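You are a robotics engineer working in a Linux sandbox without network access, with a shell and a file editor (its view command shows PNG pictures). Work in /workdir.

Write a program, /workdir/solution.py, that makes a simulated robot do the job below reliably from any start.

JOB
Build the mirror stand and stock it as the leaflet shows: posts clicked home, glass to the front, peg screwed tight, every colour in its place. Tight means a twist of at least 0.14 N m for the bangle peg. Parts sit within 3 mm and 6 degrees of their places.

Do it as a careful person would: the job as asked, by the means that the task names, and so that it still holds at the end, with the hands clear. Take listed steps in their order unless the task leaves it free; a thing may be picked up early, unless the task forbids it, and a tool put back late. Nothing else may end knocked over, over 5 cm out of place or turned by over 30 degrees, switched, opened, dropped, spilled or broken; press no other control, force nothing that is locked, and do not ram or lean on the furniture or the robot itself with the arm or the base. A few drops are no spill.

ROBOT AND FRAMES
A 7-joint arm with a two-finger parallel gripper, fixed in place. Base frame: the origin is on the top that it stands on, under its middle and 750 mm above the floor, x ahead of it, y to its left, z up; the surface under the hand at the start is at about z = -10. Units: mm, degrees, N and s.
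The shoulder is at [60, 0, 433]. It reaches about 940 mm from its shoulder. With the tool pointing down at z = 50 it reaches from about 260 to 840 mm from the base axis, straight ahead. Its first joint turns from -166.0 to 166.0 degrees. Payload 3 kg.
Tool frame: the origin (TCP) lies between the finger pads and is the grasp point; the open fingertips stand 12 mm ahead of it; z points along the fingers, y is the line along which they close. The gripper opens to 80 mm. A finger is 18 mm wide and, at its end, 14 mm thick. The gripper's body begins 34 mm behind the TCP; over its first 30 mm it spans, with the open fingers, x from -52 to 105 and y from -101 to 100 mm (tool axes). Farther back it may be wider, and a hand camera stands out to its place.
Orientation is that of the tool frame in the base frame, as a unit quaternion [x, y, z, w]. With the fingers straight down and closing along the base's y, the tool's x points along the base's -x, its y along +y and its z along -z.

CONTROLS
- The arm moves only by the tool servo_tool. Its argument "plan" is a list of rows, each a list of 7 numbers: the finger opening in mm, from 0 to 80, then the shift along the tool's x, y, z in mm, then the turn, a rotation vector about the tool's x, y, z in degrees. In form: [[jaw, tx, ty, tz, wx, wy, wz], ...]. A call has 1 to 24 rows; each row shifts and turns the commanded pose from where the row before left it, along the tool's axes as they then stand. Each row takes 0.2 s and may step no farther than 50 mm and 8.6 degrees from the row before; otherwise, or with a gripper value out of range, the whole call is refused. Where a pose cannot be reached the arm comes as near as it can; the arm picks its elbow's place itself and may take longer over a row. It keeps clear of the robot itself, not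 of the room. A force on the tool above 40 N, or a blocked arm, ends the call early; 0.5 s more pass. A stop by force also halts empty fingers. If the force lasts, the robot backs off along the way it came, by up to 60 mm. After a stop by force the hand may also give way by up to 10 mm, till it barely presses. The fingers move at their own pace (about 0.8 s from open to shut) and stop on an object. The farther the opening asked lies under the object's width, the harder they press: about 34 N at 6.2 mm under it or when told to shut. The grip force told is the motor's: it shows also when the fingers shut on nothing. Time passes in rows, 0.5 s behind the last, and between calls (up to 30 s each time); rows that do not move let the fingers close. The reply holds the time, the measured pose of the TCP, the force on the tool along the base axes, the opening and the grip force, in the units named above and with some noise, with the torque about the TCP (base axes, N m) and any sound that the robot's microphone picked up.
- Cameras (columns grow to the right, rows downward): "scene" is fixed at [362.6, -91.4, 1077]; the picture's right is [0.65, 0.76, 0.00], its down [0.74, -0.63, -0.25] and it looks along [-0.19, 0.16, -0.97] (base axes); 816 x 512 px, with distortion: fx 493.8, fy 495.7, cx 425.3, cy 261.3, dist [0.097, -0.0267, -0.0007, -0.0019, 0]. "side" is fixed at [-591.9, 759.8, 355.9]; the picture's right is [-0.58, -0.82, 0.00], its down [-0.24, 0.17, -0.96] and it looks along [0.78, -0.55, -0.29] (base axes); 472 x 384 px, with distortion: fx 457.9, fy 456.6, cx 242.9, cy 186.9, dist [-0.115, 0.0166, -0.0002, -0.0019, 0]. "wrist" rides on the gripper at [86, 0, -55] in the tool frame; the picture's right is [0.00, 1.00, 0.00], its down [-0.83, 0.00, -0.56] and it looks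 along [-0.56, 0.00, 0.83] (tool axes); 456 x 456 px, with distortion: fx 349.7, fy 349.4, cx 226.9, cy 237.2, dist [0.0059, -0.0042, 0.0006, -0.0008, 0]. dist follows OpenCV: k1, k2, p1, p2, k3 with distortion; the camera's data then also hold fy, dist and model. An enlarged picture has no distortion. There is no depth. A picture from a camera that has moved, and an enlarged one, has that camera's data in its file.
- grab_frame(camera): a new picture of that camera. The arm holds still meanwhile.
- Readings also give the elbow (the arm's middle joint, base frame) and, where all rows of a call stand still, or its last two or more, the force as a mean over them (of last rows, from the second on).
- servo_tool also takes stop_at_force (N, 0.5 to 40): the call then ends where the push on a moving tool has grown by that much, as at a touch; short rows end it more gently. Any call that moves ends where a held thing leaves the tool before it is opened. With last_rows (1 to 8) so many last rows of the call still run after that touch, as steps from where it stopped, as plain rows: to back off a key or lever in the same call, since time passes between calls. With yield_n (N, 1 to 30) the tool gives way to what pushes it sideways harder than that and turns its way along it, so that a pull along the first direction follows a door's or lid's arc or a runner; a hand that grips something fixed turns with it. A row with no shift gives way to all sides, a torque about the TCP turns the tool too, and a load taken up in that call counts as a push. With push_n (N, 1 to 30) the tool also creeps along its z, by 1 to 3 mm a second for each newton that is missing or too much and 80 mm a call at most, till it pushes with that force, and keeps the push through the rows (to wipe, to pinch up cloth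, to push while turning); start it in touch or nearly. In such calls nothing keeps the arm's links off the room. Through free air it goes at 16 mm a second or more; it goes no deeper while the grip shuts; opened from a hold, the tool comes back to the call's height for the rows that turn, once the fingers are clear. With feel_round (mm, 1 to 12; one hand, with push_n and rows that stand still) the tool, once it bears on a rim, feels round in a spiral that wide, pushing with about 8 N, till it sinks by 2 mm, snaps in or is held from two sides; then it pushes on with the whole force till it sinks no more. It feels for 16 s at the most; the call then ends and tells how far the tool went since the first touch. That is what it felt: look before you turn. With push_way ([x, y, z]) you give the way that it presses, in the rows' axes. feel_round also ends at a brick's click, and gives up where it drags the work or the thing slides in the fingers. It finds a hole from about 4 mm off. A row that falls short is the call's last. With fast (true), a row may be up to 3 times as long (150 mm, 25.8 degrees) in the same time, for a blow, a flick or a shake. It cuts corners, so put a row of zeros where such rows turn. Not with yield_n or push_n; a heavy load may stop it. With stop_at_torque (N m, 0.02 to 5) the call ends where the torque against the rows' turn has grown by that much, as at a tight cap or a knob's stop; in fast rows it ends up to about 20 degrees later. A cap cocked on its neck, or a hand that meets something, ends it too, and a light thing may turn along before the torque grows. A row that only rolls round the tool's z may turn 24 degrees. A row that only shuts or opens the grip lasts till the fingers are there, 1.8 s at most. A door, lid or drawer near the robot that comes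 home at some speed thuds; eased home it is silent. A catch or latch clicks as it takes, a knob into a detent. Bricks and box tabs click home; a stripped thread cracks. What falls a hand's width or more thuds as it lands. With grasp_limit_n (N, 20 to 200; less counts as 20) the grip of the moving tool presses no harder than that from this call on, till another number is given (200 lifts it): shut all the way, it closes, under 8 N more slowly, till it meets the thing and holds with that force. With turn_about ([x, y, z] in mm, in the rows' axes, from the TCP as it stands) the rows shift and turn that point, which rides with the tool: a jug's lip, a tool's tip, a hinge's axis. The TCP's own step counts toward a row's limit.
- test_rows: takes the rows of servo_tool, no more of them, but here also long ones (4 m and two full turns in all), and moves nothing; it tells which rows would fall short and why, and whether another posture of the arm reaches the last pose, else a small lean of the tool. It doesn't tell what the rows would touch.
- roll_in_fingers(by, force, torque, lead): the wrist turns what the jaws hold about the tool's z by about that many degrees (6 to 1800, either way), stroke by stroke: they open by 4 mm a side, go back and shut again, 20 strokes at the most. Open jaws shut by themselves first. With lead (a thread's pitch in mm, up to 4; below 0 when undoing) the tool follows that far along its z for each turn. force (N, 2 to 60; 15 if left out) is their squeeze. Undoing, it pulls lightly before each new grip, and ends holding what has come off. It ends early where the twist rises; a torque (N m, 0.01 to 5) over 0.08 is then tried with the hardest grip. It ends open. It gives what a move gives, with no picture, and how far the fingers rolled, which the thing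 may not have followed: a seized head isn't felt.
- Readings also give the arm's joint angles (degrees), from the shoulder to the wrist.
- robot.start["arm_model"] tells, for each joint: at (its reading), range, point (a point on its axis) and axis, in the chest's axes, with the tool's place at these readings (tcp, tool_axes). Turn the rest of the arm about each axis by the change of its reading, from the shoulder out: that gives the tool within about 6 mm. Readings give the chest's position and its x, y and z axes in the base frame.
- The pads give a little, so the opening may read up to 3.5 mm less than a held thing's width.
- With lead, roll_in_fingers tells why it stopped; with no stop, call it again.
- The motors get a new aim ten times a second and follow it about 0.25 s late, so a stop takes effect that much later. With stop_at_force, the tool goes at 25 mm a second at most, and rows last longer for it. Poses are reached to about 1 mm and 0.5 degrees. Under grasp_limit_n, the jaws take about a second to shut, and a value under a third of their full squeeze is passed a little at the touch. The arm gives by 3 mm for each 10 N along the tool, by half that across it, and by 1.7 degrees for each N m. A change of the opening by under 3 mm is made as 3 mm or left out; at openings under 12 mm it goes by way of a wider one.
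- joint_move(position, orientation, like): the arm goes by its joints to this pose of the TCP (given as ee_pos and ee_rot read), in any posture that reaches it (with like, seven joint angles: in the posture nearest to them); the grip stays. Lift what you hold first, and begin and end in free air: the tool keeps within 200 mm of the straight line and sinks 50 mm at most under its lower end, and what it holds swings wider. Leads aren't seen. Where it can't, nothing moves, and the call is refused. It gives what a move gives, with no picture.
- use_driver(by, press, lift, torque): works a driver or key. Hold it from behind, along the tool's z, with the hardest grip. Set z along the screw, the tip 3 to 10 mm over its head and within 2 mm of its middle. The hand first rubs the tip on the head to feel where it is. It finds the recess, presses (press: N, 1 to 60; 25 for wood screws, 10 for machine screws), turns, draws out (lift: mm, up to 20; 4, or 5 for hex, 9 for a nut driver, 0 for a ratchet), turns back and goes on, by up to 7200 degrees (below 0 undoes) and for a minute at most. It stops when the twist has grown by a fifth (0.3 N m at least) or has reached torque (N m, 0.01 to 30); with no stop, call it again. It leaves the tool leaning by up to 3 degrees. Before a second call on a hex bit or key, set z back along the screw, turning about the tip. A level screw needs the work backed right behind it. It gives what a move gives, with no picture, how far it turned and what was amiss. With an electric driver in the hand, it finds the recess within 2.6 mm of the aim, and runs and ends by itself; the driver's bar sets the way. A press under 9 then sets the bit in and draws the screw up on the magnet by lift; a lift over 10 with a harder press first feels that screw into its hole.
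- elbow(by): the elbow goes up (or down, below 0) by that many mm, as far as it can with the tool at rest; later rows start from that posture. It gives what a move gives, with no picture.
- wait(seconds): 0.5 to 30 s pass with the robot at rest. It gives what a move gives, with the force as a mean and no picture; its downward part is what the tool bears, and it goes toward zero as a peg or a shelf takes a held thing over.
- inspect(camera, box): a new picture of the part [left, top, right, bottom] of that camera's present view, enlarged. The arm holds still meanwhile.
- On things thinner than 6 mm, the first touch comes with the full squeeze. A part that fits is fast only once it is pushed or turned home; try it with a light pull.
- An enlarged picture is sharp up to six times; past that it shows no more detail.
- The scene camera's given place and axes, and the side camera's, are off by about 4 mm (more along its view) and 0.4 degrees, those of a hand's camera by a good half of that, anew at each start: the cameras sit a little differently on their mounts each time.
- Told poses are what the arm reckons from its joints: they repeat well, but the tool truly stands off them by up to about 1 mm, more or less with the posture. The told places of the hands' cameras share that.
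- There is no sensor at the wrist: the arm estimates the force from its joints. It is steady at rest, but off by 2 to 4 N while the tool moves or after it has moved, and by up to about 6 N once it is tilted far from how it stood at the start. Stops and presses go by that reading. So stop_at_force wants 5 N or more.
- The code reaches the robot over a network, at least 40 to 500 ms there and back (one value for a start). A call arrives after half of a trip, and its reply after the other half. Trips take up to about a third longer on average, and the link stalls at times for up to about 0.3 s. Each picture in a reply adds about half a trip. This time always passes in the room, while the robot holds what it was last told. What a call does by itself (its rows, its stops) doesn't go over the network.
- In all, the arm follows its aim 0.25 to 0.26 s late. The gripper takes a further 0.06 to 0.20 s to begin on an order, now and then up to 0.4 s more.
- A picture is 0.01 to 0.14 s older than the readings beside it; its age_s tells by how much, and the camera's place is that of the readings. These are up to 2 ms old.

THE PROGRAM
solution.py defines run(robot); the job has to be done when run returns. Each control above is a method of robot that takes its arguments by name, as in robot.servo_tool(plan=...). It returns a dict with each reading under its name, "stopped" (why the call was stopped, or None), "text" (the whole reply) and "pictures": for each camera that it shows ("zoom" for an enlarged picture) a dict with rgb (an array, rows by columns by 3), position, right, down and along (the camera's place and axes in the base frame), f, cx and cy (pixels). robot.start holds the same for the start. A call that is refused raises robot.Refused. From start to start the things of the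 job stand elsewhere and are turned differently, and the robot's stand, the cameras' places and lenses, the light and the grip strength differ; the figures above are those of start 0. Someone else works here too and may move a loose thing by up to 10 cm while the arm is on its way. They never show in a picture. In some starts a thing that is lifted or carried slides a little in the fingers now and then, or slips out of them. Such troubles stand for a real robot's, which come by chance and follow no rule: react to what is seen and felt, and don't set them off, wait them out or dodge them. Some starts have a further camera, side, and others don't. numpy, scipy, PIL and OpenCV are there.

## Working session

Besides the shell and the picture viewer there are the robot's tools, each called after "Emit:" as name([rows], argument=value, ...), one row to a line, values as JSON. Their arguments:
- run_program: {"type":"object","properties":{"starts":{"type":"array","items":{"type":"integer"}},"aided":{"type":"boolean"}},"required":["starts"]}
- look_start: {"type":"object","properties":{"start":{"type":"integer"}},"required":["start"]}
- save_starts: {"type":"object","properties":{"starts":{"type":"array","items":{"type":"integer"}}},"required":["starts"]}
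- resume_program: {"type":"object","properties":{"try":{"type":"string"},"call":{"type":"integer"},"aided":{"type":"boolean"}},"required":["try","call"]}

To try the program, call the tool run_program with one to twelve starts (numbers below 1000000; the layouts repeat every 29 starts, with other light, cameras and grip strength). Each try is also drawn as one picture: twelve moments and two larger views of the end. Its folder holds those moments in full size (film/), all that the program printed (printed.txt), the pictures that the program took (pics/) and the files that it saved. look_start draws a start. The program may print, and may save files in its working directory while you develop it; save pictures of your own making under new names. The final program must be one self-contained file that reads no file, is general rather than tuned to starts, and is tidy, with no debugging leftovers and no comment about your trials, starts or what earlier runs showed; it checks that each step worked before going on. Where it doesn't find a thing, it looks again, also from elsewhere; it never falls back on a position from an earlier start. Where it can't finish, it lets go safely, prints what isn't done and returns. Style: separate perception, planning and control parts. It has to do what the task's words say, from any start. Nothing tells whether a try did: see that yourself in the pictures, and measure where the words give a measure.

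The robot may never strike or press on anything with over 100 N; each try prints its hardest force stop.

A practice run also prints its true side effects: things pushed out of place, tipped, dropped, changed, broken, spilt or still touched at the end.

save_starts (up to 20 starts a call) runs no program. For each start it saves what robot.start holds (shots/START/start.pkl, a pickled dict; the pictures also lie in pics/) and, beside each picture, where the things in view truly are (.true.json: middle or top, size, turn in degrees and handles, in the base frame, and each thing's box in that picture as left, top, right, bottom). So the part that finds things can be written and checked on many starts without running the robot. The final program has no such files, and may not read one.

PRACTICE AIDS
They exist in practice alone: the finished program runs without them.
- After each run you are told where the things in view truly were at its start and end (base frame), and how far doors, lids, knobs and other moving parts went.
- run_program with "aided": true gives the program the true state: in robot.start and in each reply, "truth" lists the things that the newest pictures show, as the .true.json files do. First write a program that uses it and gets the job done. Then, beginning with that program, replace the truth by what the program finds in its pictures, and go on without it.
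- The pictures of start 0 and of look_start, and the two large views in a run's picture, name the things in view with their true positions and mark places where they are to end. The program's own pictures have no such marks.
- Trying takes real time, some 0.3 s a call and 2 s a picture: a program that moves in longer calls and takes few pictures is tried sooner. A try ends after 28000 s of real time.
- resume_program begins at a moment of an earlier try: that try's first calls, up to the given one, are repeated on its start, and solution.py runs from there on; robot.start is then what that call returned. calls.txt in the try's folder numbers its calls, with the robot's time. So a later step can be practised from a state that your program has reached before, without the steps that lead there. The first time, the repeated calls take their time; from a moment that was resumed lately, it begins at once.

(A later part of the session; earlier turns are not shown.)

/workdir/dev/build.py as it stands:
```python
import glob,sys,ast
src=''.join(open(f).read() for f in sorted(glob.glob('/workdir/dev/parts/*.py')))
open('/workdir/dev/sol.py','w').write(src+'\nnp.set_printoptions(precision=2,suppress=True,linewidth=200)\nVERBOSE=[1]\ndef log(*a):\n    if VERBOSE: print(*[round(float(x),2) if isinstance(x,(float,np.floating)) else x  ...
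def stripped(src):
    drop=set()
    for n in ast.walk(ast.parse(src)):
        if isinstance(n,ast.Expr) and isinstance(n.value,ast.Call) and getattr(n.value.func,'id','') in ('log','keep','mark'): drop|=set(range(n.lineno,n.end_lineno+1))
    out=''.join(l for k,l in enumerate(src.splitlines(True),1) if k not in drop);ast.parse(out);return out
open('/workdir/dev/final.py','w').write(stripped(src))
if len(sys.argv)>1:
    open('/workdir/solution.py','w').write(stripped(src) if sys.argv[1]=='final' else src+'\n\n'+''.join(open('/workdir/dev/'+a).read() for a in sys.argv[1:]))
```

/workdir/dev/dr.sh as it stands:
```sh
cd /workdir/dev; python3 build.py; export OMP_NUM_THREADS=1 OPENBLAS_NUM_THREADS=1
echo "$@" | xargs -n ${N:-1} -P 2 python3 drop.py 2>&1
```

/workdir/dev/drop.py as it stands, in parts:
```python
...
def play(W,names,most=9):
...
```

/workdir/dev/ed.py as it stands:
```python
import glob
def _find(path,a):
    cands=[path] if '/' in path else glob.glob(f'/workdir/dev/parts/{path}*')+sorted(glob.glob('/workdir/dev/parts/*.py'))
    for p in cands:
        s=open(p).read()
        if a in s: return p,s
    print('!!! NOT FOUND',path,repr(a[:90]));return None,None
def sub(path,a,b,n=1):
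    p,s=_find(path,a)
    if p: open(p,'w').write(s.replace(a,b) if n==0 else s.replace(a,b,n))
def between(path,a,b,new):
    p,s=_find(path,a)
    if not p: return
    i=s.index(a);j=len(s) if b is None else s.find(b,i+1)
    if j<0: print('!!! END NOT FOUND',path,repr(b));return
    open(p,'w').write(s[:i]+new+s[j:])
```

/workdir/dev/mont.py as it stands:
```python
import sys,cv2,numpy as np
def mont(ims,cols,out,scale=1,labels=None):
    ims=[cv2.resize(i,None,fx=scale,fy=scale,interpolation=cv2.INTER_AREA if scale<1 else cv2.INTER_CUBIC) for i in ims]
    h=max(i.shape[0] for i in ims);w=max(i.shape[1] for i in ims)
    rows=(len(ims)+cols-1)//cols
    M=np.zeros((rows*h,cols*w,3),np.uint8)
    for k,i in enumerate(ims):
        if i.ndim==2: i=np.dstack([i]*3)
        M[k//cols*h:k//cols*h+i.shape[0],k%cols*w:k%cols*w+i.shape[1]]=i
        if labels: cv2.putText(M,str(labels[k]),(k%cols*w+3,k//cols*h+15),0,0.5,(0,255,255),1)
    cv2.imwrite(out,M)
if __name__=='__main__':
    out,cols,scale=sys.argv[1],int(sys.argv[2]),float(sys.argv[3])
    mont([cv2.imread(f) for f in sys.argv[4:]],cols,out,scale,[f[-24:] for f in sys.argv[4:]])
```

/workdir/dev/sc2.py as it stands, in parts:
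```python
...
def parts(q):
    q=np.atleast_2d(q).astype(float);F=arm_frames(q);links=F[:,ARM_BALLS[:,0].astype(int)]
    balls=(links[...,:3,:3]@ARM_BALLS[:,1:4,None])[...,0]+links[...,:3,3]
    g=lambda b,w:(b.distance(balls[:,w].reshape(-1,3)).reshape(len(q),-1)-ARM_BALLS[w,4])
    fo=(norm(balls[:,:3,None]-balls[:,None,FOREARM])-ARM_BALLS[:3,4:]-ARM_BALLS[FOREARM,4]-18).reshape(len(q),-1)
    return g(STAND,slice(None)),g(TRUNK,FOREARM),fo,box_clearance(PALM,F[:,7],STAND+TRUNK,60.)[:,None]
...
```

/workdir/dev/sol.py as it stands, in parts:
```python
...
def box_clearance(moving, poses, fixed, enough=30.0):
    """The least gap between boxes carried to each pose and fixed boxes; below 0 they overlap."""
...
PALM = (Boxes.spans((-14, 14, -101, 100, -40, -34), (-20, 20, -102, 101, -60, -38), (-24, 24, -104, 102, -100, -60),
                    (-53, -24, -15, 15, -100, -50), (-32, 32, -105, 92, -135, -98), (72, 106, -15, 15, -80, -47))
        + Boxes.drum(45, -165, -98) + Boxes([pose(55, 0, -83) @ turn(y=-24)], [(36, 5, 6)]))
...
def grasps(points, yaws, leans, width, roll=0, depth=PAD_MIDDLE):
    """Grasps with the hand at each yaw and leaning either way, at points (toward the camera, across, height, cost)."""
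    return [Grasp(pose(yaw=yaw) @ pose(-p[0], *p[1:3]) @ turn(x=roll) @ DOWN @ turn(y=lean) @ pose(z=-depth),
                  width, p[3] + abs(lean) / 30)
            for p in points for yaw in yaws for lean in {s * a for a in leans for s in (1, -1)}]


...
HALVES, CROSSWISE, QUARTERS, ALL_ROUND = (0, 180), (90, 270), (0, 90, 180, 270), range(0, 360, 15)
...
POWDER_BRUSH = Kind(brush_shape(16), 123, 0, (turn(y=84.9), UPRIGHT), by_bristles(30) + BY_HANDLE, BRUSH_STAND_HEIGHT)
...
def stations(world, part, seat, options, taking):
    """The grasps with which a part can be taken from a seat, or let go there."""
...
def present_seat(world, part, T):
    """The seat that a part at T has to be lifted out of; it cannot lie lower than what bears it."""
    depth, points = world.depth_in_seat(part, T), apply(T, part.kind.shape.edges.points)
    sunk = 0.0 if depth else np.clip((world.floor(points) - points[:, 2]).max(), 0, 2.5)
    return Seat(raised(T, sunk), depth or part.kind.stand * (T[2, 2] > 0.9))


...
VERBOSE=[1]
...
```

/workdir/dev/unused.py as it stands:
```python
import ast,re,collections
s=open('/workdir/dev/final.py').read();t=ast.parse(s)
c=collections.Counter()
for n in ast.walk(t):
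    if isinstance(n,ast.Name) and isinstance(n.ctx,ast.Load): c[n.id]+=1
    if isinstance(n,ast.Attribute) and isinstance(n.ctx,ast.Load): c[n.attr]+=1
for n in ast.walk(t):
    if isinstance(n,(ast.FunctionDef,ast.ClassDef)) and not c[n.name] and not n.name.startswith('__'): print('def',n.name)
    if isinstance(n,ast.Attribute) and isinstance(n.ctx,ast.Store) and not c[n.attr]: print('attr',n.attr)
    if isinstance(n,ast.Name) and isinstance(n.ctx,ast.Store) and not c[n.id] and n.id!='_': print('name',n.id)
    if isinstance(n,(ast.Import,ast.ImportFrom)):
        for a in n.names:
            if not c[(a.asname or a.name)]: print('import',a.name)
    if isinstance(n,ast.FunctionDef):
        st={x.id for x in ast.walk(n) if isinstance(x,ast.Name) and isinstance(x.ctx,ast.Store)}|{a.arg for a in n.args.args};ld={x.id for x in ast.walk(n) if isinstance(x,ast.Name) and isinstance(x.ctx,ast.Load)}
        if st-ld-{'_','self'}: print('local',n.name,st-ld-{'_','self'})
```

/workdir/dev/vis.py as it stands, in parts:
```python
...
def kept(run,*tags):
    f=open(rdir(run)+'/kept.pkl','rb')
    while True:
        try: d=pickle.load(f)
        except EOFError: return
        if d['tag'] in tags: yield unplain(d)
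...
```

View /workdir/dev/o.png

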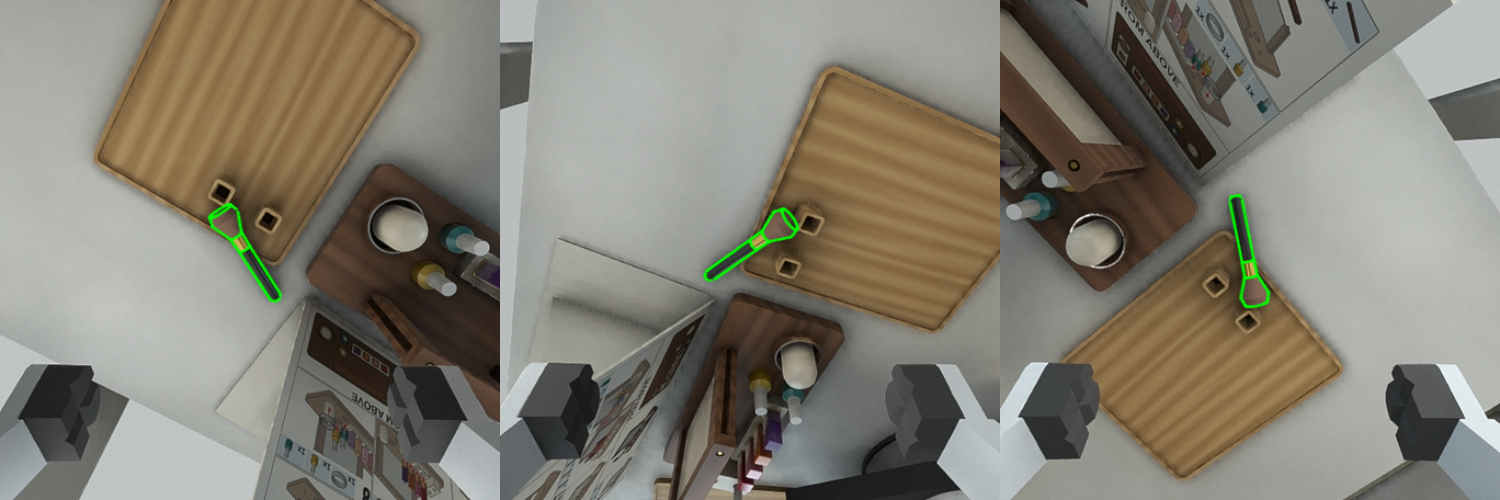

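```bash
cd /workdir/dev && sed -n 255,375p parts/20_kit.py
```

```text
def grasps(points, yaws, leans, width, roll=0, depth=PAD_MIDDLE):
    """Grasps with the hand at each yaw and leaning either way, at points (toward the camera, across, height, cost)."""
    return [Grasp(pose(yaw=yaw) @ pose(-p[0], *p[1:3]) @ turn(x=roll) @ DOWN @ turn(y=lean) @ pose(z=-depth),
                  width, p[3] + abs(lean) / 30)
            for p in points for yaw in yaws for lean in {s * a for a in leans for s in (1, -1)}]


def by_ends(length, yaws):
    """Grasps on both ends of a thing that lies."""
    return sum((grasps([(0, 0, length / 2, 3)], yaws, (0,), length, roll) for roll in (-90, 90)), [])


def to_upend(places, yaws, width, height, depth=PAD_MIDDLE):
    """Grasps along a block that lies on its side or its top, by which it can be stood on its end."""
    points = [(side * x, 0, height / 2, 3 + x / 20) for x in places for side in (-1, 1)]
    return sum((grasps(points, yaws, (30, 45, 60), height, roll, depth) for roll in (-90, 90)),
               grasps(points, yaws, (120, 135, 150), width, depth=6))


def by_bristles(width):
    """Grasps on a brush's head, from above and crosswise."""
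    crosswise = grasps([(0, 0, 111, 0)], ALL_ROUND, (90,), width, 0, 6)
    for roll in (-30, -15, 15, 30):
        crosswise += grasps([(0, 0, 112, 4)], ALL_ROUND, (90,), width - 1, roll, 6)
    for grasp in crosswise:
        grasp.shaky = True
    return grasps([(0, 0, 111, 0)], ALL_ROUND, (0, 60), width) + crosswise


class Kind:
    """A sort of loose part.  Its frame lies in the middle of its foot as it stands in place.

    It looks the same after a turn by symmetry (0: round), comes to rest in one of the attitudes
    on a level top, and sits as deep as stand in its holder on the tray.
    """

    def __init__(self, shape, height, symmetry, attitudes, ways_to_hold, stand=0.0):
        self.shape, self.height, self.stand = shape, height, stand
        self.attitudes = [raised(A, -shape.edges.at(A).points[:, 2].min(initial=0)) for A in attitudes]
        clear = box_clearance(PALM, [grasp.T for grasp in ways_to_hold], shape.boxes) > 1.5
        self.grasps = list(itertools.compress(ways_to_hold, clear))
        self.round = symmetry == 0
        self.turns = range(0, 360, symmetry or 15)
        self.middle = np.array([0, 0, height / 2])
        spins = np.array([pose(yaw=a) for a in self.turns])
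        for grasp in self.grasps:  # grasps that the symmetry makes alike share a family
            grasp.family = min(T.tobytes() for T in np.rint(100 * spins @ grasp.T + 0.01).astype(int))

    def aligned(self, T, like):
        """Of the poses that look the same as T, the one nearest to another."""
        D = inv(T) @ like
        yaw = np.degrees(np.arctan2(D[1, 0] - D[0, 1], D[0, 0] + D[1, 1]))
        return T @ pose(yaw=yaw if self.round else yaw - wrap(yaw, self.turns.step))

    def misfit(self, T, wanted):
        """How far a part's middle is from where it is wanted, and by what angle it is off."""
        middle = pose(*self.middle)
        return apart(T @ middle, self.aligned(wanted, T) @ middle)


UPRIGHT, ON_SIDE, ON_BACK = pose(), turn(y=90), turn(x=90)
HALVES, CROSSWISE, QUARTERS, ALL_ROUND = (0, 180), (90, 270), (0, 90, 180, 270), range(0, 360, 15)
LEANS, FLAT = (0, 7, 14, 22, 30, 40, 50), (70, 90, 110, 130)

POST = Kind(post_shape(), PIN_TOP, 180, (ON_SIDE, ON_BACK, UPRIGHT), grasps([(0, 0, 122, 0)], HALVES, LEANS, 22)
            + grasps([(0, 0, 122, 3)], CROSSWISE, LEANS, 22)
            + grasps([(0, 0, z, 8 - z / 30) for z in np.linspace(17, 133, 7)],
                     QUARTERS, (26, 35, 50, *FLAT, 145, 154), 22, 0, 6.5),
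            POST_STAND_HEIGHT)
MIRROR = Kind(mirror_shape(), 124, 360, (),
              grasps([(x, 0, z, abs(x - 15) / 10 + (z - 102) / 30) for x in (0, -15, 15, 30) for z in (102, 113)],
                     HALVES, (0, 10, 20, 25, 30, 35), 6), MIRROR_STAND_HEIGHT)
RAIL = Kind(rail_shape(), 12, 180, (UPRIGHT, ON_BACK),
            grasps([(x, 0, z, abs(x - 25) / 15 + (z - 6) / 10) for x in (0, -25, 25, -70, 70) for z in (6, 10.5)],
                   HALVES, LEANS + (56,), 22) + to_upend((70, 88), HALVES, 22, 12, 6.5))
PEG = Kind(peg_shape(), 52, 0, (UPRIGHT, ON_SIDE), grasps([(0, 0, 30, 0)], ALL_ROUND, (0, 35, 40, 45, 50), 39)
           + grasps([(0, 0, 24, -2)], ALL_ROUND, FLAT, 39) + by_ends(52, ALL_ROUND))
HOLDER = Kind(holder_shape(), 45, 180, (UPRIGHT, ON_SIDE, ON_BACK),
              grasps([(x, 0, z, abs(x) / 15 + (z - 28) / 12) for x in (0, -15, 15, -30, 30) for z in (28, 36, 44)],
                     CROSSWISE, LEANS + (60,), 36) + to_upend((12, 24), CROSSWISE, 36, 45))
RACK = Kind(rack_shape(), 28, 180, (UPRIGHT, ON_BACK, ON_SIDE),
            grasps([(x, 0, z, abs(x) / 20 + (z - 22) / 10) for x in (0, -20, 20, -40, 40, -58, 58) for z in (22, 28)],
                   HALVES, LEANS, 36) + to_upend((38, 58), HALVES, 36, 28)
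            + [grasp for x, wall in ((0, 13.4), (-33, 13.4), (33, 13.4), (-63.65, 8.7), (63.65, 8.7))
               for z, leans in ((22, (0,)), (28, (0, 5)), (30.5, (0, 8, 14)))
               for grasp in grasps([(0, x, z, abs(x) / 20 + (z - 22) / 3)], CROSSWISE, leans, wall)])
LIPSTICK = Kind(lipstick_shape(), 72, 90, (UPRIGHT, ON_SIDE),
                grasps([(0, 0, 50, 0), (0, 0, 62, 0.8), (0, 0, 68, 1.4)], QUARTERS, LEANS, 19) + by_ends(72, QUARTERS)
                + grasps([(0, 0, z, 6 - z / 20) for z in (10, 28, 46, 64)], QUARTERS, (35, 50) + FLAT, 19, depth=7))
POLISH = Kind(polish_shape(), 66, 0, (UPRIGHT, ON_SIDE),
              grasps([(0, 0, 52, 0), (0, 0, 57, 0.4)], ALL_ROUND, (0, 45), 14)
              + grasps([(0, 0, 57, 2.4)], ALL_ROUND, (11, 20, 32, 70, 90), 14)
              + grasps([(0, 0, 19, 6)], ALL_ROUND, (45, 90, 130), 28) + by_ends(66, ALL_ROUND))
BANGLE = Kind(bangle_shape(), 16, 0, (UPRIGHT,),
              grasps([(0, 0, 12, 0), (0, 0, 15, 0.4), (0, 0, 20, 3)], ALL_ROUND, (0, 15, 30, 45), 60))
BY_HANDLE = (grasps([(0, 0, z, abs(z - 75) / 30) for z in (80, 65, 50)], ALL_ROUND, (45,), 13)
             + grasps([(0, 0, z, abs(z - 75) / 30 - 2) for z in range(45, 81, 7)], ALL_ROUND, (90,), 13)
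             + grasps([(0, 0, 70, 0.2)], ALL_ROUND, (110, 130), 13)
             + [grasp for lean in (90, 110, 130)  # the handle's end lies so low that only the fingertips get at it
                for grasp in grasps([(0, 0, z, -z / 30) for z in (10, 20, 35)],
                                    ALL_ROUND, (lean,), 13, depth=lean / 10 - 2)])
POWDER_BRUSH = Kind(brush_shape(16), 123, 0, (turn(y=84.9), UPRIGHT), by_bristles(30) + BY_HANDLE, BRUSH_STAND_HEIGHT)
BLUSHER_BRUSH = Kind(brush_shape(11), 123, 0, (turn(y=87.6), UPRIGHT), by_bristles(20) + BY_HANDLE, BRUSH_STAND_HEIGHT)

ON_END = {RAIL: ON_SIDE, RACK: ON_SIDE, HOLDER: ON_BACK}  # a block that has tipped over is righted by way of this

for way in MIRROR.grasps:  # the camera should see past the mirror's end, down to its lower corner
    way.cost += 4 * (abs((way.T @ CAMERA)[0, 3]) < 90)
for way in POST.grasps + LIPSTICK.grasps + POLISH.grasps + POWDER_BRUSH.grasps + BLUSHER_BRUSH.grasps:
    way.cost += 4 * ramp(norm((way.T @ CAMERA)[:2, 3]), 55, 20)  # and it should see slim things from their side

KINDS = {"first post": POST, "second post": POST, "mirror": MIRROR, "top rail": RAIL, "bangle peg": PEG,
         "brush holder": HOLDER, "lipstick rack": RACK, **dict.fromkeys(SOCKETS, LIPSTICK),
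         **dict.fromkeys(WELLS, POLISH), "bangle": BANGLE,
         "black powder brush": POWDER_BRUSH, "white blusher brush": BLUSHER_BRUSH}


class Seat:
    """A place for a part: its pose there, how far above it starts to enter, and how far it may be left to sink."""
```

```bash
cd /workdir/dev && cat > t288.py <<'EOF'
from vis import *
VERBOSE.clear()
ms=list(kept('71.288','mark'))
G=[]
for z in (10,20,28,35,42,50,58,66,74,82):
  for lean in (45,60,75,90,105,120):
    for d in (3,7,9):
      for roll in (0,-15,15):
        for g in grasps([(0,0,z,0)],ALL_ROUND,(lean,),13,roll,d): g.tag=(z,lean,d,roll);G.append(g)
K=POWDER_BRUSH
G=list(itertools.compress(G,box_clearance(PALM,[g.T for g in G],K.shape.boxes)>1.5))
for m in ms[-5:-2]:
    W=m['world'];p=W.parts['black powder brush']
    seat=present_seat(W,p,p.T);t=stations(W,p,seat,G,True)
    print(sorted({s.grasp.tag for s in t}))
EOF
time python3 t288.py | tr -d ' '
```

```text
[(10,60,7,-15),(10,60,9,-15),(10,75,9,-15),(10,75,9,15),(20,75,7,-15),(20,75,7,0),(20,75,9,-15),(20,75,9,0),(28,75,9,-15),(28,75,9,0),(28,90,9,-15),(35,75,9,-15),(35,75,9,0),(35,75,9,15),(35,90,9,-15),(35,90,9,0),(35,90,9,15),(42,75,9,-15),(42,75,9,0),(42,75,9,15),(42,90,7,-15),(42,90,7,0),(42,90,7,15),(42,90,9,-15),(42,90,9,0),(42,90,9,15),(50,60,9,-15),(50,60,9,0),(50,60,9,15),(50,75,9,-15),(50,75,9,0),(50,75,9,15),(50,90,7,-15),(50,90,7,0),(50,90,7,15),(50,90,9,-15),(50,90,9,0),(50,90,9,15),(58,60,7,0),(58,60,7,15),(58,60,9,-15),(58,60,9,0),(58,60,9,15),(58,75,7,-15),(58,75,7,0),(58,75,7,15),(58,75,9,-15),(58,75,9,0),(58,75,9,15),(58,90,7,-15),(58,90,7,0),(58,90,7,15),(58,90,9,-15),(58,90,9,0),(58,90,9,15),(66,60,9,-15),(66,60,9,15),(66,75,7,-15),(66,75,7,15),(66,75,9,-15),(66,75,9,0),(66,75,9,15),(66,90,7,15),(66,90,9,-15),(66,90,9,0),(66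,90,9,15),(66,105,7,15),(66,105,9,-15),(66,105,9,0),(66,105,9,15),(74,90,9,-15),(74,90,9,0),(74,90,9,15),(74,105,7,-15),(74,105,7,0),(74,105,9,-15),(74,105,9,0),(74,105,9,15),(82,90,9,0),(82,105,9,0)]
[(10,60,7,-15),(10,60,9,-15),(10,75,9,-15),(10,75,9,15),(20,75,7,-15),(20,75,7,0),(20,75,9,-15),(20,75,9,0),(28,75,7,-15),(28,75,9,-15),(28,75,9,0),(28,90,9,-15),(35,75,9,-15),(35,75,9,0),(35,75,9,15),(35,90,9,-15),(35,90,9,0),(35,90,9,15),(42,75,9,-15),(42,75,9,0),(42,75,9,15),(42,90,7,-15),(42,90,7,0),(42,90,7,15),(42,90,9,-15),(42,90,9,0),(42,90,9,15),(50,60,9,-15),(50,60,9,0),(50,60,9,15),(50,75,9,-15),(50,75,9,0),(50,75,9,15),(50,90,7,-15),(50,90,7,0),(50,90,7,15),(50,90,9,-15),(50,90,9,0),(50,90,9,15),(58,60,7,0),(58,60,7,15),(58,60,9,-15),(58,60,9,0),(58,60,9,15),(58,75,7,-15),(58,75,7,0),(58,75,7,15),(58,75,9,-15),(58,75,9,0),(58,75,9,15),(58,90,7,-15),(58,90,7,0),(58,90,7,15),(58,90,9,-15),(58,90,9,0),(58,90,9,15),(66,60,7,-15),(66,60,7,15),(66,60,9,-15),(66,60,9,15),(66,75,7,-15),(66,75,7,0),(66,75,7,15),(66,75,9,-15),(66,75,9,0),(66,75,9,15),(66,90,3,15),(66,90,7,15),(66,90,9,-15),(66,90,9,0),(66,90,9,15),(66,105,7,15),(66,105,9,-15),(66,105,9,0),(66,105,9,15),(74,90,7,-15),(74,90,9,-15),(74,90,9,0),(74,90,9,15),(74,105,7,-15),(74,105,7,0),(74,105,9,-15),(74,105,9,0),(74,105,9,15),(82,105,9,0)]
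[(10,60,7,-15),(10,60,9,-15),(10,75,9,-15),(10,75,9,15),(20,60,9,0),(20,75,3,-15),(20,75,3,0),(20,75,7,-15),(20,75,7,0),(20,75,9,-15),(20,75,9,0),(20,75,9,15),(28,75,7,-15),(28,75,7,0),(28,75,9,-15),(28,75,9,0),(28,75,9,15),(28,90,7,-15),(28,90,9,-15),(35,75,7,-15),(35,75,7,0),(35,75,7,15),(35,75,9,-15),(35,75,9,0),(35,75,9,15),(35,90,7,-15),(35,90,7,0),(35,90,7,15),(35,90,9,-15),(35,90,9,0),(35,90,9,15),(42,60,9,-15),(42,60,9,0),(42,60,9,15),(42,75,7,-15),(42,75,9,-15),(42,75,9,0),(42,75,9,15),(42,90,7,-15),(42,90,7,0),(42,90,7,15),(42,90,9,-15),(42,90,9,0),(42,90,9,15),(50,60,9,-15),(50,60,9,0),(50,60,9,15),(50,75,7,-15),(50,75,7,0),(50,75,7,15),(50,75,9,-15),(50,75,9,0),(50,75,9,15),(50,90,7,-15),(50,90,7,0),(50,90,7,15),(50,90,9,-15),(50,90,9,0),(50,90,9,15),(58,60,7,-15),(58,60,7,0),(58,60,7,15),(58,60,9,-15),(58,60,9,0),(58,60,9,15),(58,75,7,-15),(58,75,7,0),(58,75,7,15),(58,75,9,-15),(58,75,9,0),(58,75,9,15),(58,90,7,-15),(58,90,7,0),(58,90,7,15),(58,90,9,-15),(58,90,9,0),(58,90,9,15),(58,105,7,15),(58,105,9,0),(58,105,9,15),(66,60,9,0),(66,75,3,-15),(66,75,3,15),(66,75,7,-15),(66,75,7,0),(66,75,7,15),(66,75,9,-15),(66,75,9,0),(66,75,9,15),(66,90,3,15),(66,90,7,-15),(66,90,7,0),(66,90,7,15),(66,90,9,-15),(66,90,9,0),(66,90,9,15),(66,105,7,15),(66,105,9,-15),(66,105,9,0),(66,105,9,15),(74,75,9,-15),(74,75,9,0),(74,75,9,15),(74,90,7,-15),(74,90,7,0),(74,90,7,15),(74,90,9,-15),(74,90,9,0),(74,90,9,15),(74,105,7,-15),(74,105,7,0),(74,105,7,15),(74,105,9,-15),(74,105,9,0),(74,105,9,15),(82,90,7,0),(82,105,9,0)]
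real	0m6.350s
user	0m6.149s
sys	0m0.336s
```

```bash
cd /workdir/dev && python3 - <<'EOF'
from ed import *
sub('20','''             + grasps([(0, 0, 70, 0.2)], ALL_ROUND, (110, 130), 13)
''','''             + grasps([(0, 0, 70, 0.2)], ALL_ROUND, (110, 130), 13)
             + grasps([(0, 0, z, 2) for z in (42, 58, 74)], ALL_ROUND, (75, 90, 105), 13, depth=7)
''')
EOF
python3 build.py; cat > t288.py <<'EOF'
from drop import *
ms=list(kept('71.288','mark'))
for m in ms[-5:-2]: print(play(m['world'],['black powder brush']))
EOF
time python3 t288.py; time N=2 bash dr.sh $(seq 0 15) | tr '\n' ';'
```

```text
(True, ['bla10/l90'])
(True, ['bla10/l90'])
(True, ['bla9/l90'])
0 lip8/l5;2 lay:banpe up:banpe;1;3;6;7 Slide21t bla8/l90;8 lay:banpe up:banpe;9 up:blabr;10;4 tray30(80s) lay:blabr;11;5 lay:banpe up:banpe up:blabr;12 up:banpe;13 tray65 top9/l50;14 tray130;15 lay:blabr;
real	0m7.764s
user	0m7.417s
sys	0m0.305s

real	3m15.432s
user	6m0.994s
sys	0m5.384s
```

```bash
cd /workdir/dev && python3 build.py final && python3 unused.py; awk 'length>120 {print FILENAME": "FNR": "$0}' ../solution.py; wc ../solution.py; grep -n "log('\|keep(\|mark(\|truth\|open(\|pickle\|VERBOSE\|TODO\|start [0-9]" ../solution.py; sed -n 1,40p ../solution.py; grep -n "#" ../solution.py | cut -c1-170
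```

```text
def run
  3070  19492 152561 ../solution.py
"""Builds the mirror stand and stocks it in the order of its leaflet.

The parts of this file: geometry helpers, the kit's shapes, perception (edge and
colour fits of those shapes), planning (kinematics, clearances, grasps), control
(moves and fits) and the job.  Lengths are in mm, angles in degrees, and poses
are 4 x 4 matrices in the robot's base frame.
"""
import contextlib
import copy
import functools
import itertools

import cv2
import numpy as np
from scipy import ndimage, optimize, sparse
from scipy.sparse.csgraph import dijkstra
from scipy.spatial.transform import Rotation

# ============================================================== geometry helpers

UP = np.array([0.0, 0.0, 1.0])


def first(items):
    return items[0]


def pose(x=0.0, y=0.0, z=0.0, yaw=0.0):
    c, s = np.cos(np.radians(yaw)), np.sin(np.radians(yaw))
    return np.array([[c, -s, 0, x], [s, c, 0, y], [0, 0, 1, z], [0, 0, 0, 1.0]])


def turn(x=0.0, y=0.0, z=0.0):
    """The pose that turns by a rotation vector."""
    T = np.eye(4)
    T[:3, :3] = cv2.Rodrigues(np.radians([x, y, z]))[0]
    return T


def twist(v):
19:# ============================================================== geometry helpers
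277:# ============================================================== the kit's shapes
280:# Each colour is a stretch in the plane of log(red / green) and log(green / blue), as against
281:# white: its two ends and its width, then its least and greatest log brightness.
290:OWN = "own"  # stands for the colour that a part's name gives
335:# The board's frame lies in the middle of its top: x to the right, y to the back.
351:# A tray's frame lies in the middle of its floor, turned about like the board's.
360:# The leaflet's frame lies in the middle of its lower edge, z up along the sheet.
361:LEAFLET_PLACE = pose(0, 160, -BOARD_THICKNESS) @ turn(x=-30)  # about, in the board's frame
363:LEAFLET_PANEL = (57, 194.5, 18.4, 78.4)  # the brown picture of the board from above
495:ROOM = Boxes.spans((-1500, 1500, -1500, 500, -100, 0), (-1500, 1500, 370, 500, 0, 1500))  # the table and the wall
497:# The robot's stand and trunk in the base frame, and its hand in the tool's frame.
500:GUARD = Boxes.drum(103, 100, 230, 60, 0) + Boxes.drum(90, 230, 500, 60, 0)  # the robot keeps its hand out of this
501:CAMERA = pose(84.9, -0.8, -54.4) @ turn(y=-34.21) @ pose(yaw=90)  # the wrist camera as told, in the tool's frame
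519:PAD_MIDDLE = 3.0  # the pads' two grooves cross this far ahead of the TCP
528:        self.shaky = False  # whether the thing swings so easily that it is hard to get into a hole
576:        for grasp in self.grasps:  # grasps that the symmetry makes alike share a family
630:             + [grasp for lean in (90, 110, 130)  # the handle's end lies so low that only the fingertips get at it
636:ON_END = {RAIL: ON_SIDE, RACK: ON_SIDE, HOLDER: ON_BACK}  # a block that has tipped over is righted by way of this
638:for way in MIRROR.grasps:  # the camera should see past the mirror's end, down to its lower corner
641:    way.cost += 4 * ramp(norm((way.T @ CAMERA)[:2, 3]), 55, 20)  # and it should see slim things from their side
662:SEATS = {  # in the board's frame
683:        self.T = None  # where it is, if known and not in the hand
684:        self.last_place = None  # round where to look for it otherwise
686:        self.missed_at = []  # places where a close look did not show it
706:        self.mishaps = []  # tool poses at which something did not work
828:# ==================================================================== perception
850:        self.blinds = Boxes()  # the robot's own parts in this picture
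851:        self.cast = cast  # the hue that white has in this camera's wider pictures
942:    CLEAR = 0.03  # step in log brightness per pixel that makes a clear edge
961:        self.weight = self.length / np.sqrt(1 + parallel / 6)  # rare directions count more
1176:    pads = turn(x=-90)  # the frame in which the pads are level
1181:    axes = [across] if kind.round else [across, np.cross(UP, across)]  # about which the part can cock
1293:        if apply(inv(board), (0, 0, 0))[1] > 0:  # its front faces the robot
1304:CERTAIN, SURE, LIKELY, FAINT = 0.66, 0.57, 0.45, 0.36  # scores of a sighting
1305:LEVEL, TILTED = (3, 3, 0.3, 0.1, 0.1, 6), (3, 3, 3, 3, 3, 6)  # how far a first guess may be off
1480:# ====================================================================== planning
1488:ARM_BALLS = np.array([  # link, place on it, radius
1541:    vx, vy, vz = np.moveaxis(((back + 88 * x6)[:, :, None] @ R6)[:, :, 0], 2, 0)  # the shoulder, from the wrist
1604:HOVER = 18.0  # height over a seat's entry at which a part is clear of it
1605:BACK = 60.0  # the hand comes and goes this far in a straight line
1606:DETOUR = 5.0  # the cost of setting a part down on its way
1664:    if part.T is None:  # it is in the hand, so the fingers are known to fit it
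1816:ROOMY = 18.0  # the gap kept on the way from place to place
1817:ABOVE_LOOSE_THINGS = 140.0  # and the height over the table
1884:SAG = 17.0  # so far a thing may slide down in the fingers
1885:OUTS, RISES = np.arange(-4, 8) * 22.0, np.arange(13) * 20.0  # how far a load may be led off its plain way
1886:PLAIN = (4, 0)  # where in those it is on that way
1927:    for end in (0, len(q) - 1):  # next to the ends it may be as tight as it is there
2069:TIPTOE, PLAY = 2.5, 6.0  # pushing fingertips stay this high over the floor, and start this far from the thing
2080:        self.station, self.play = None, np.zeros(3)  # where the hand starts, and how far it goes before it pushes
2269:# ======================================================================= control
2293:        self.aim = self.told  # the commanded pose, from which the rows go on
2357:            self.aim = shifted(self.aim, (self.told - self.aim)[:3, 3] / 2)  # half of a miss is taken to be lasting
2384:        if abs(self.joints - path[0])[3:].max() > 20:  # the arm has picked another posture for itself
2426:SEARCH_STOPS = [(0, 0, 0), (330, 60, 0), (500, -150, 0), (0, -220, 0), (-500, -150, 0), (-330, 60, 0)]  # from the board
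2434:        self.load = Boxes()  # what the hand holds, in the tool's frame
2435:        self.target = None  # where the tool was last sent
2656:TIGHT, SCREW_TWIST = 0.14, 0.33  # N m
2657:PUSH, SCREW_GRIP = 12.0, 26.0  # N
2659:PROBES = (np.vstack([(0, 0, 0), 1.3 * RING]),  # level offsets at which a seat is tried; x runs along the pads
2668:        self.part = self.grasp = None  # the part in the hand and how it is held
2669:        self.origin = None  # the seat that it was taken from
2734:        miss = inv(goal) @ arm.tool  # the closing fingers put right what is missed across them
2792:            past = pose(yaw=-0.8 * np.sign(yaw_of(inv(goal) @ arm.tool)))  # the wrist stops short of small turns
2961:# ======================================================================= the job
2969:        self.slides = []  # the poses of the things that were slid, with their shifts
2970:        self.uneasy = False  # whether something went wrong that may have upset the work
2971:        self.doubts = 0  # how often in a row no plan was found
2972:        self.pressed = set()  # the parts that have been pressed home in vain since they were last taken
```

```bash
cd /workdir && cp solution.py dev/final_072.py && wc -l solution.py && python3 -c "import ast;ast.parse(open('solution.py').read());print('ok')" && grep -n "open(\|truth\|pickle\|imwrite" solution.py | head
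```

```text
3070 solution.py
ok
```

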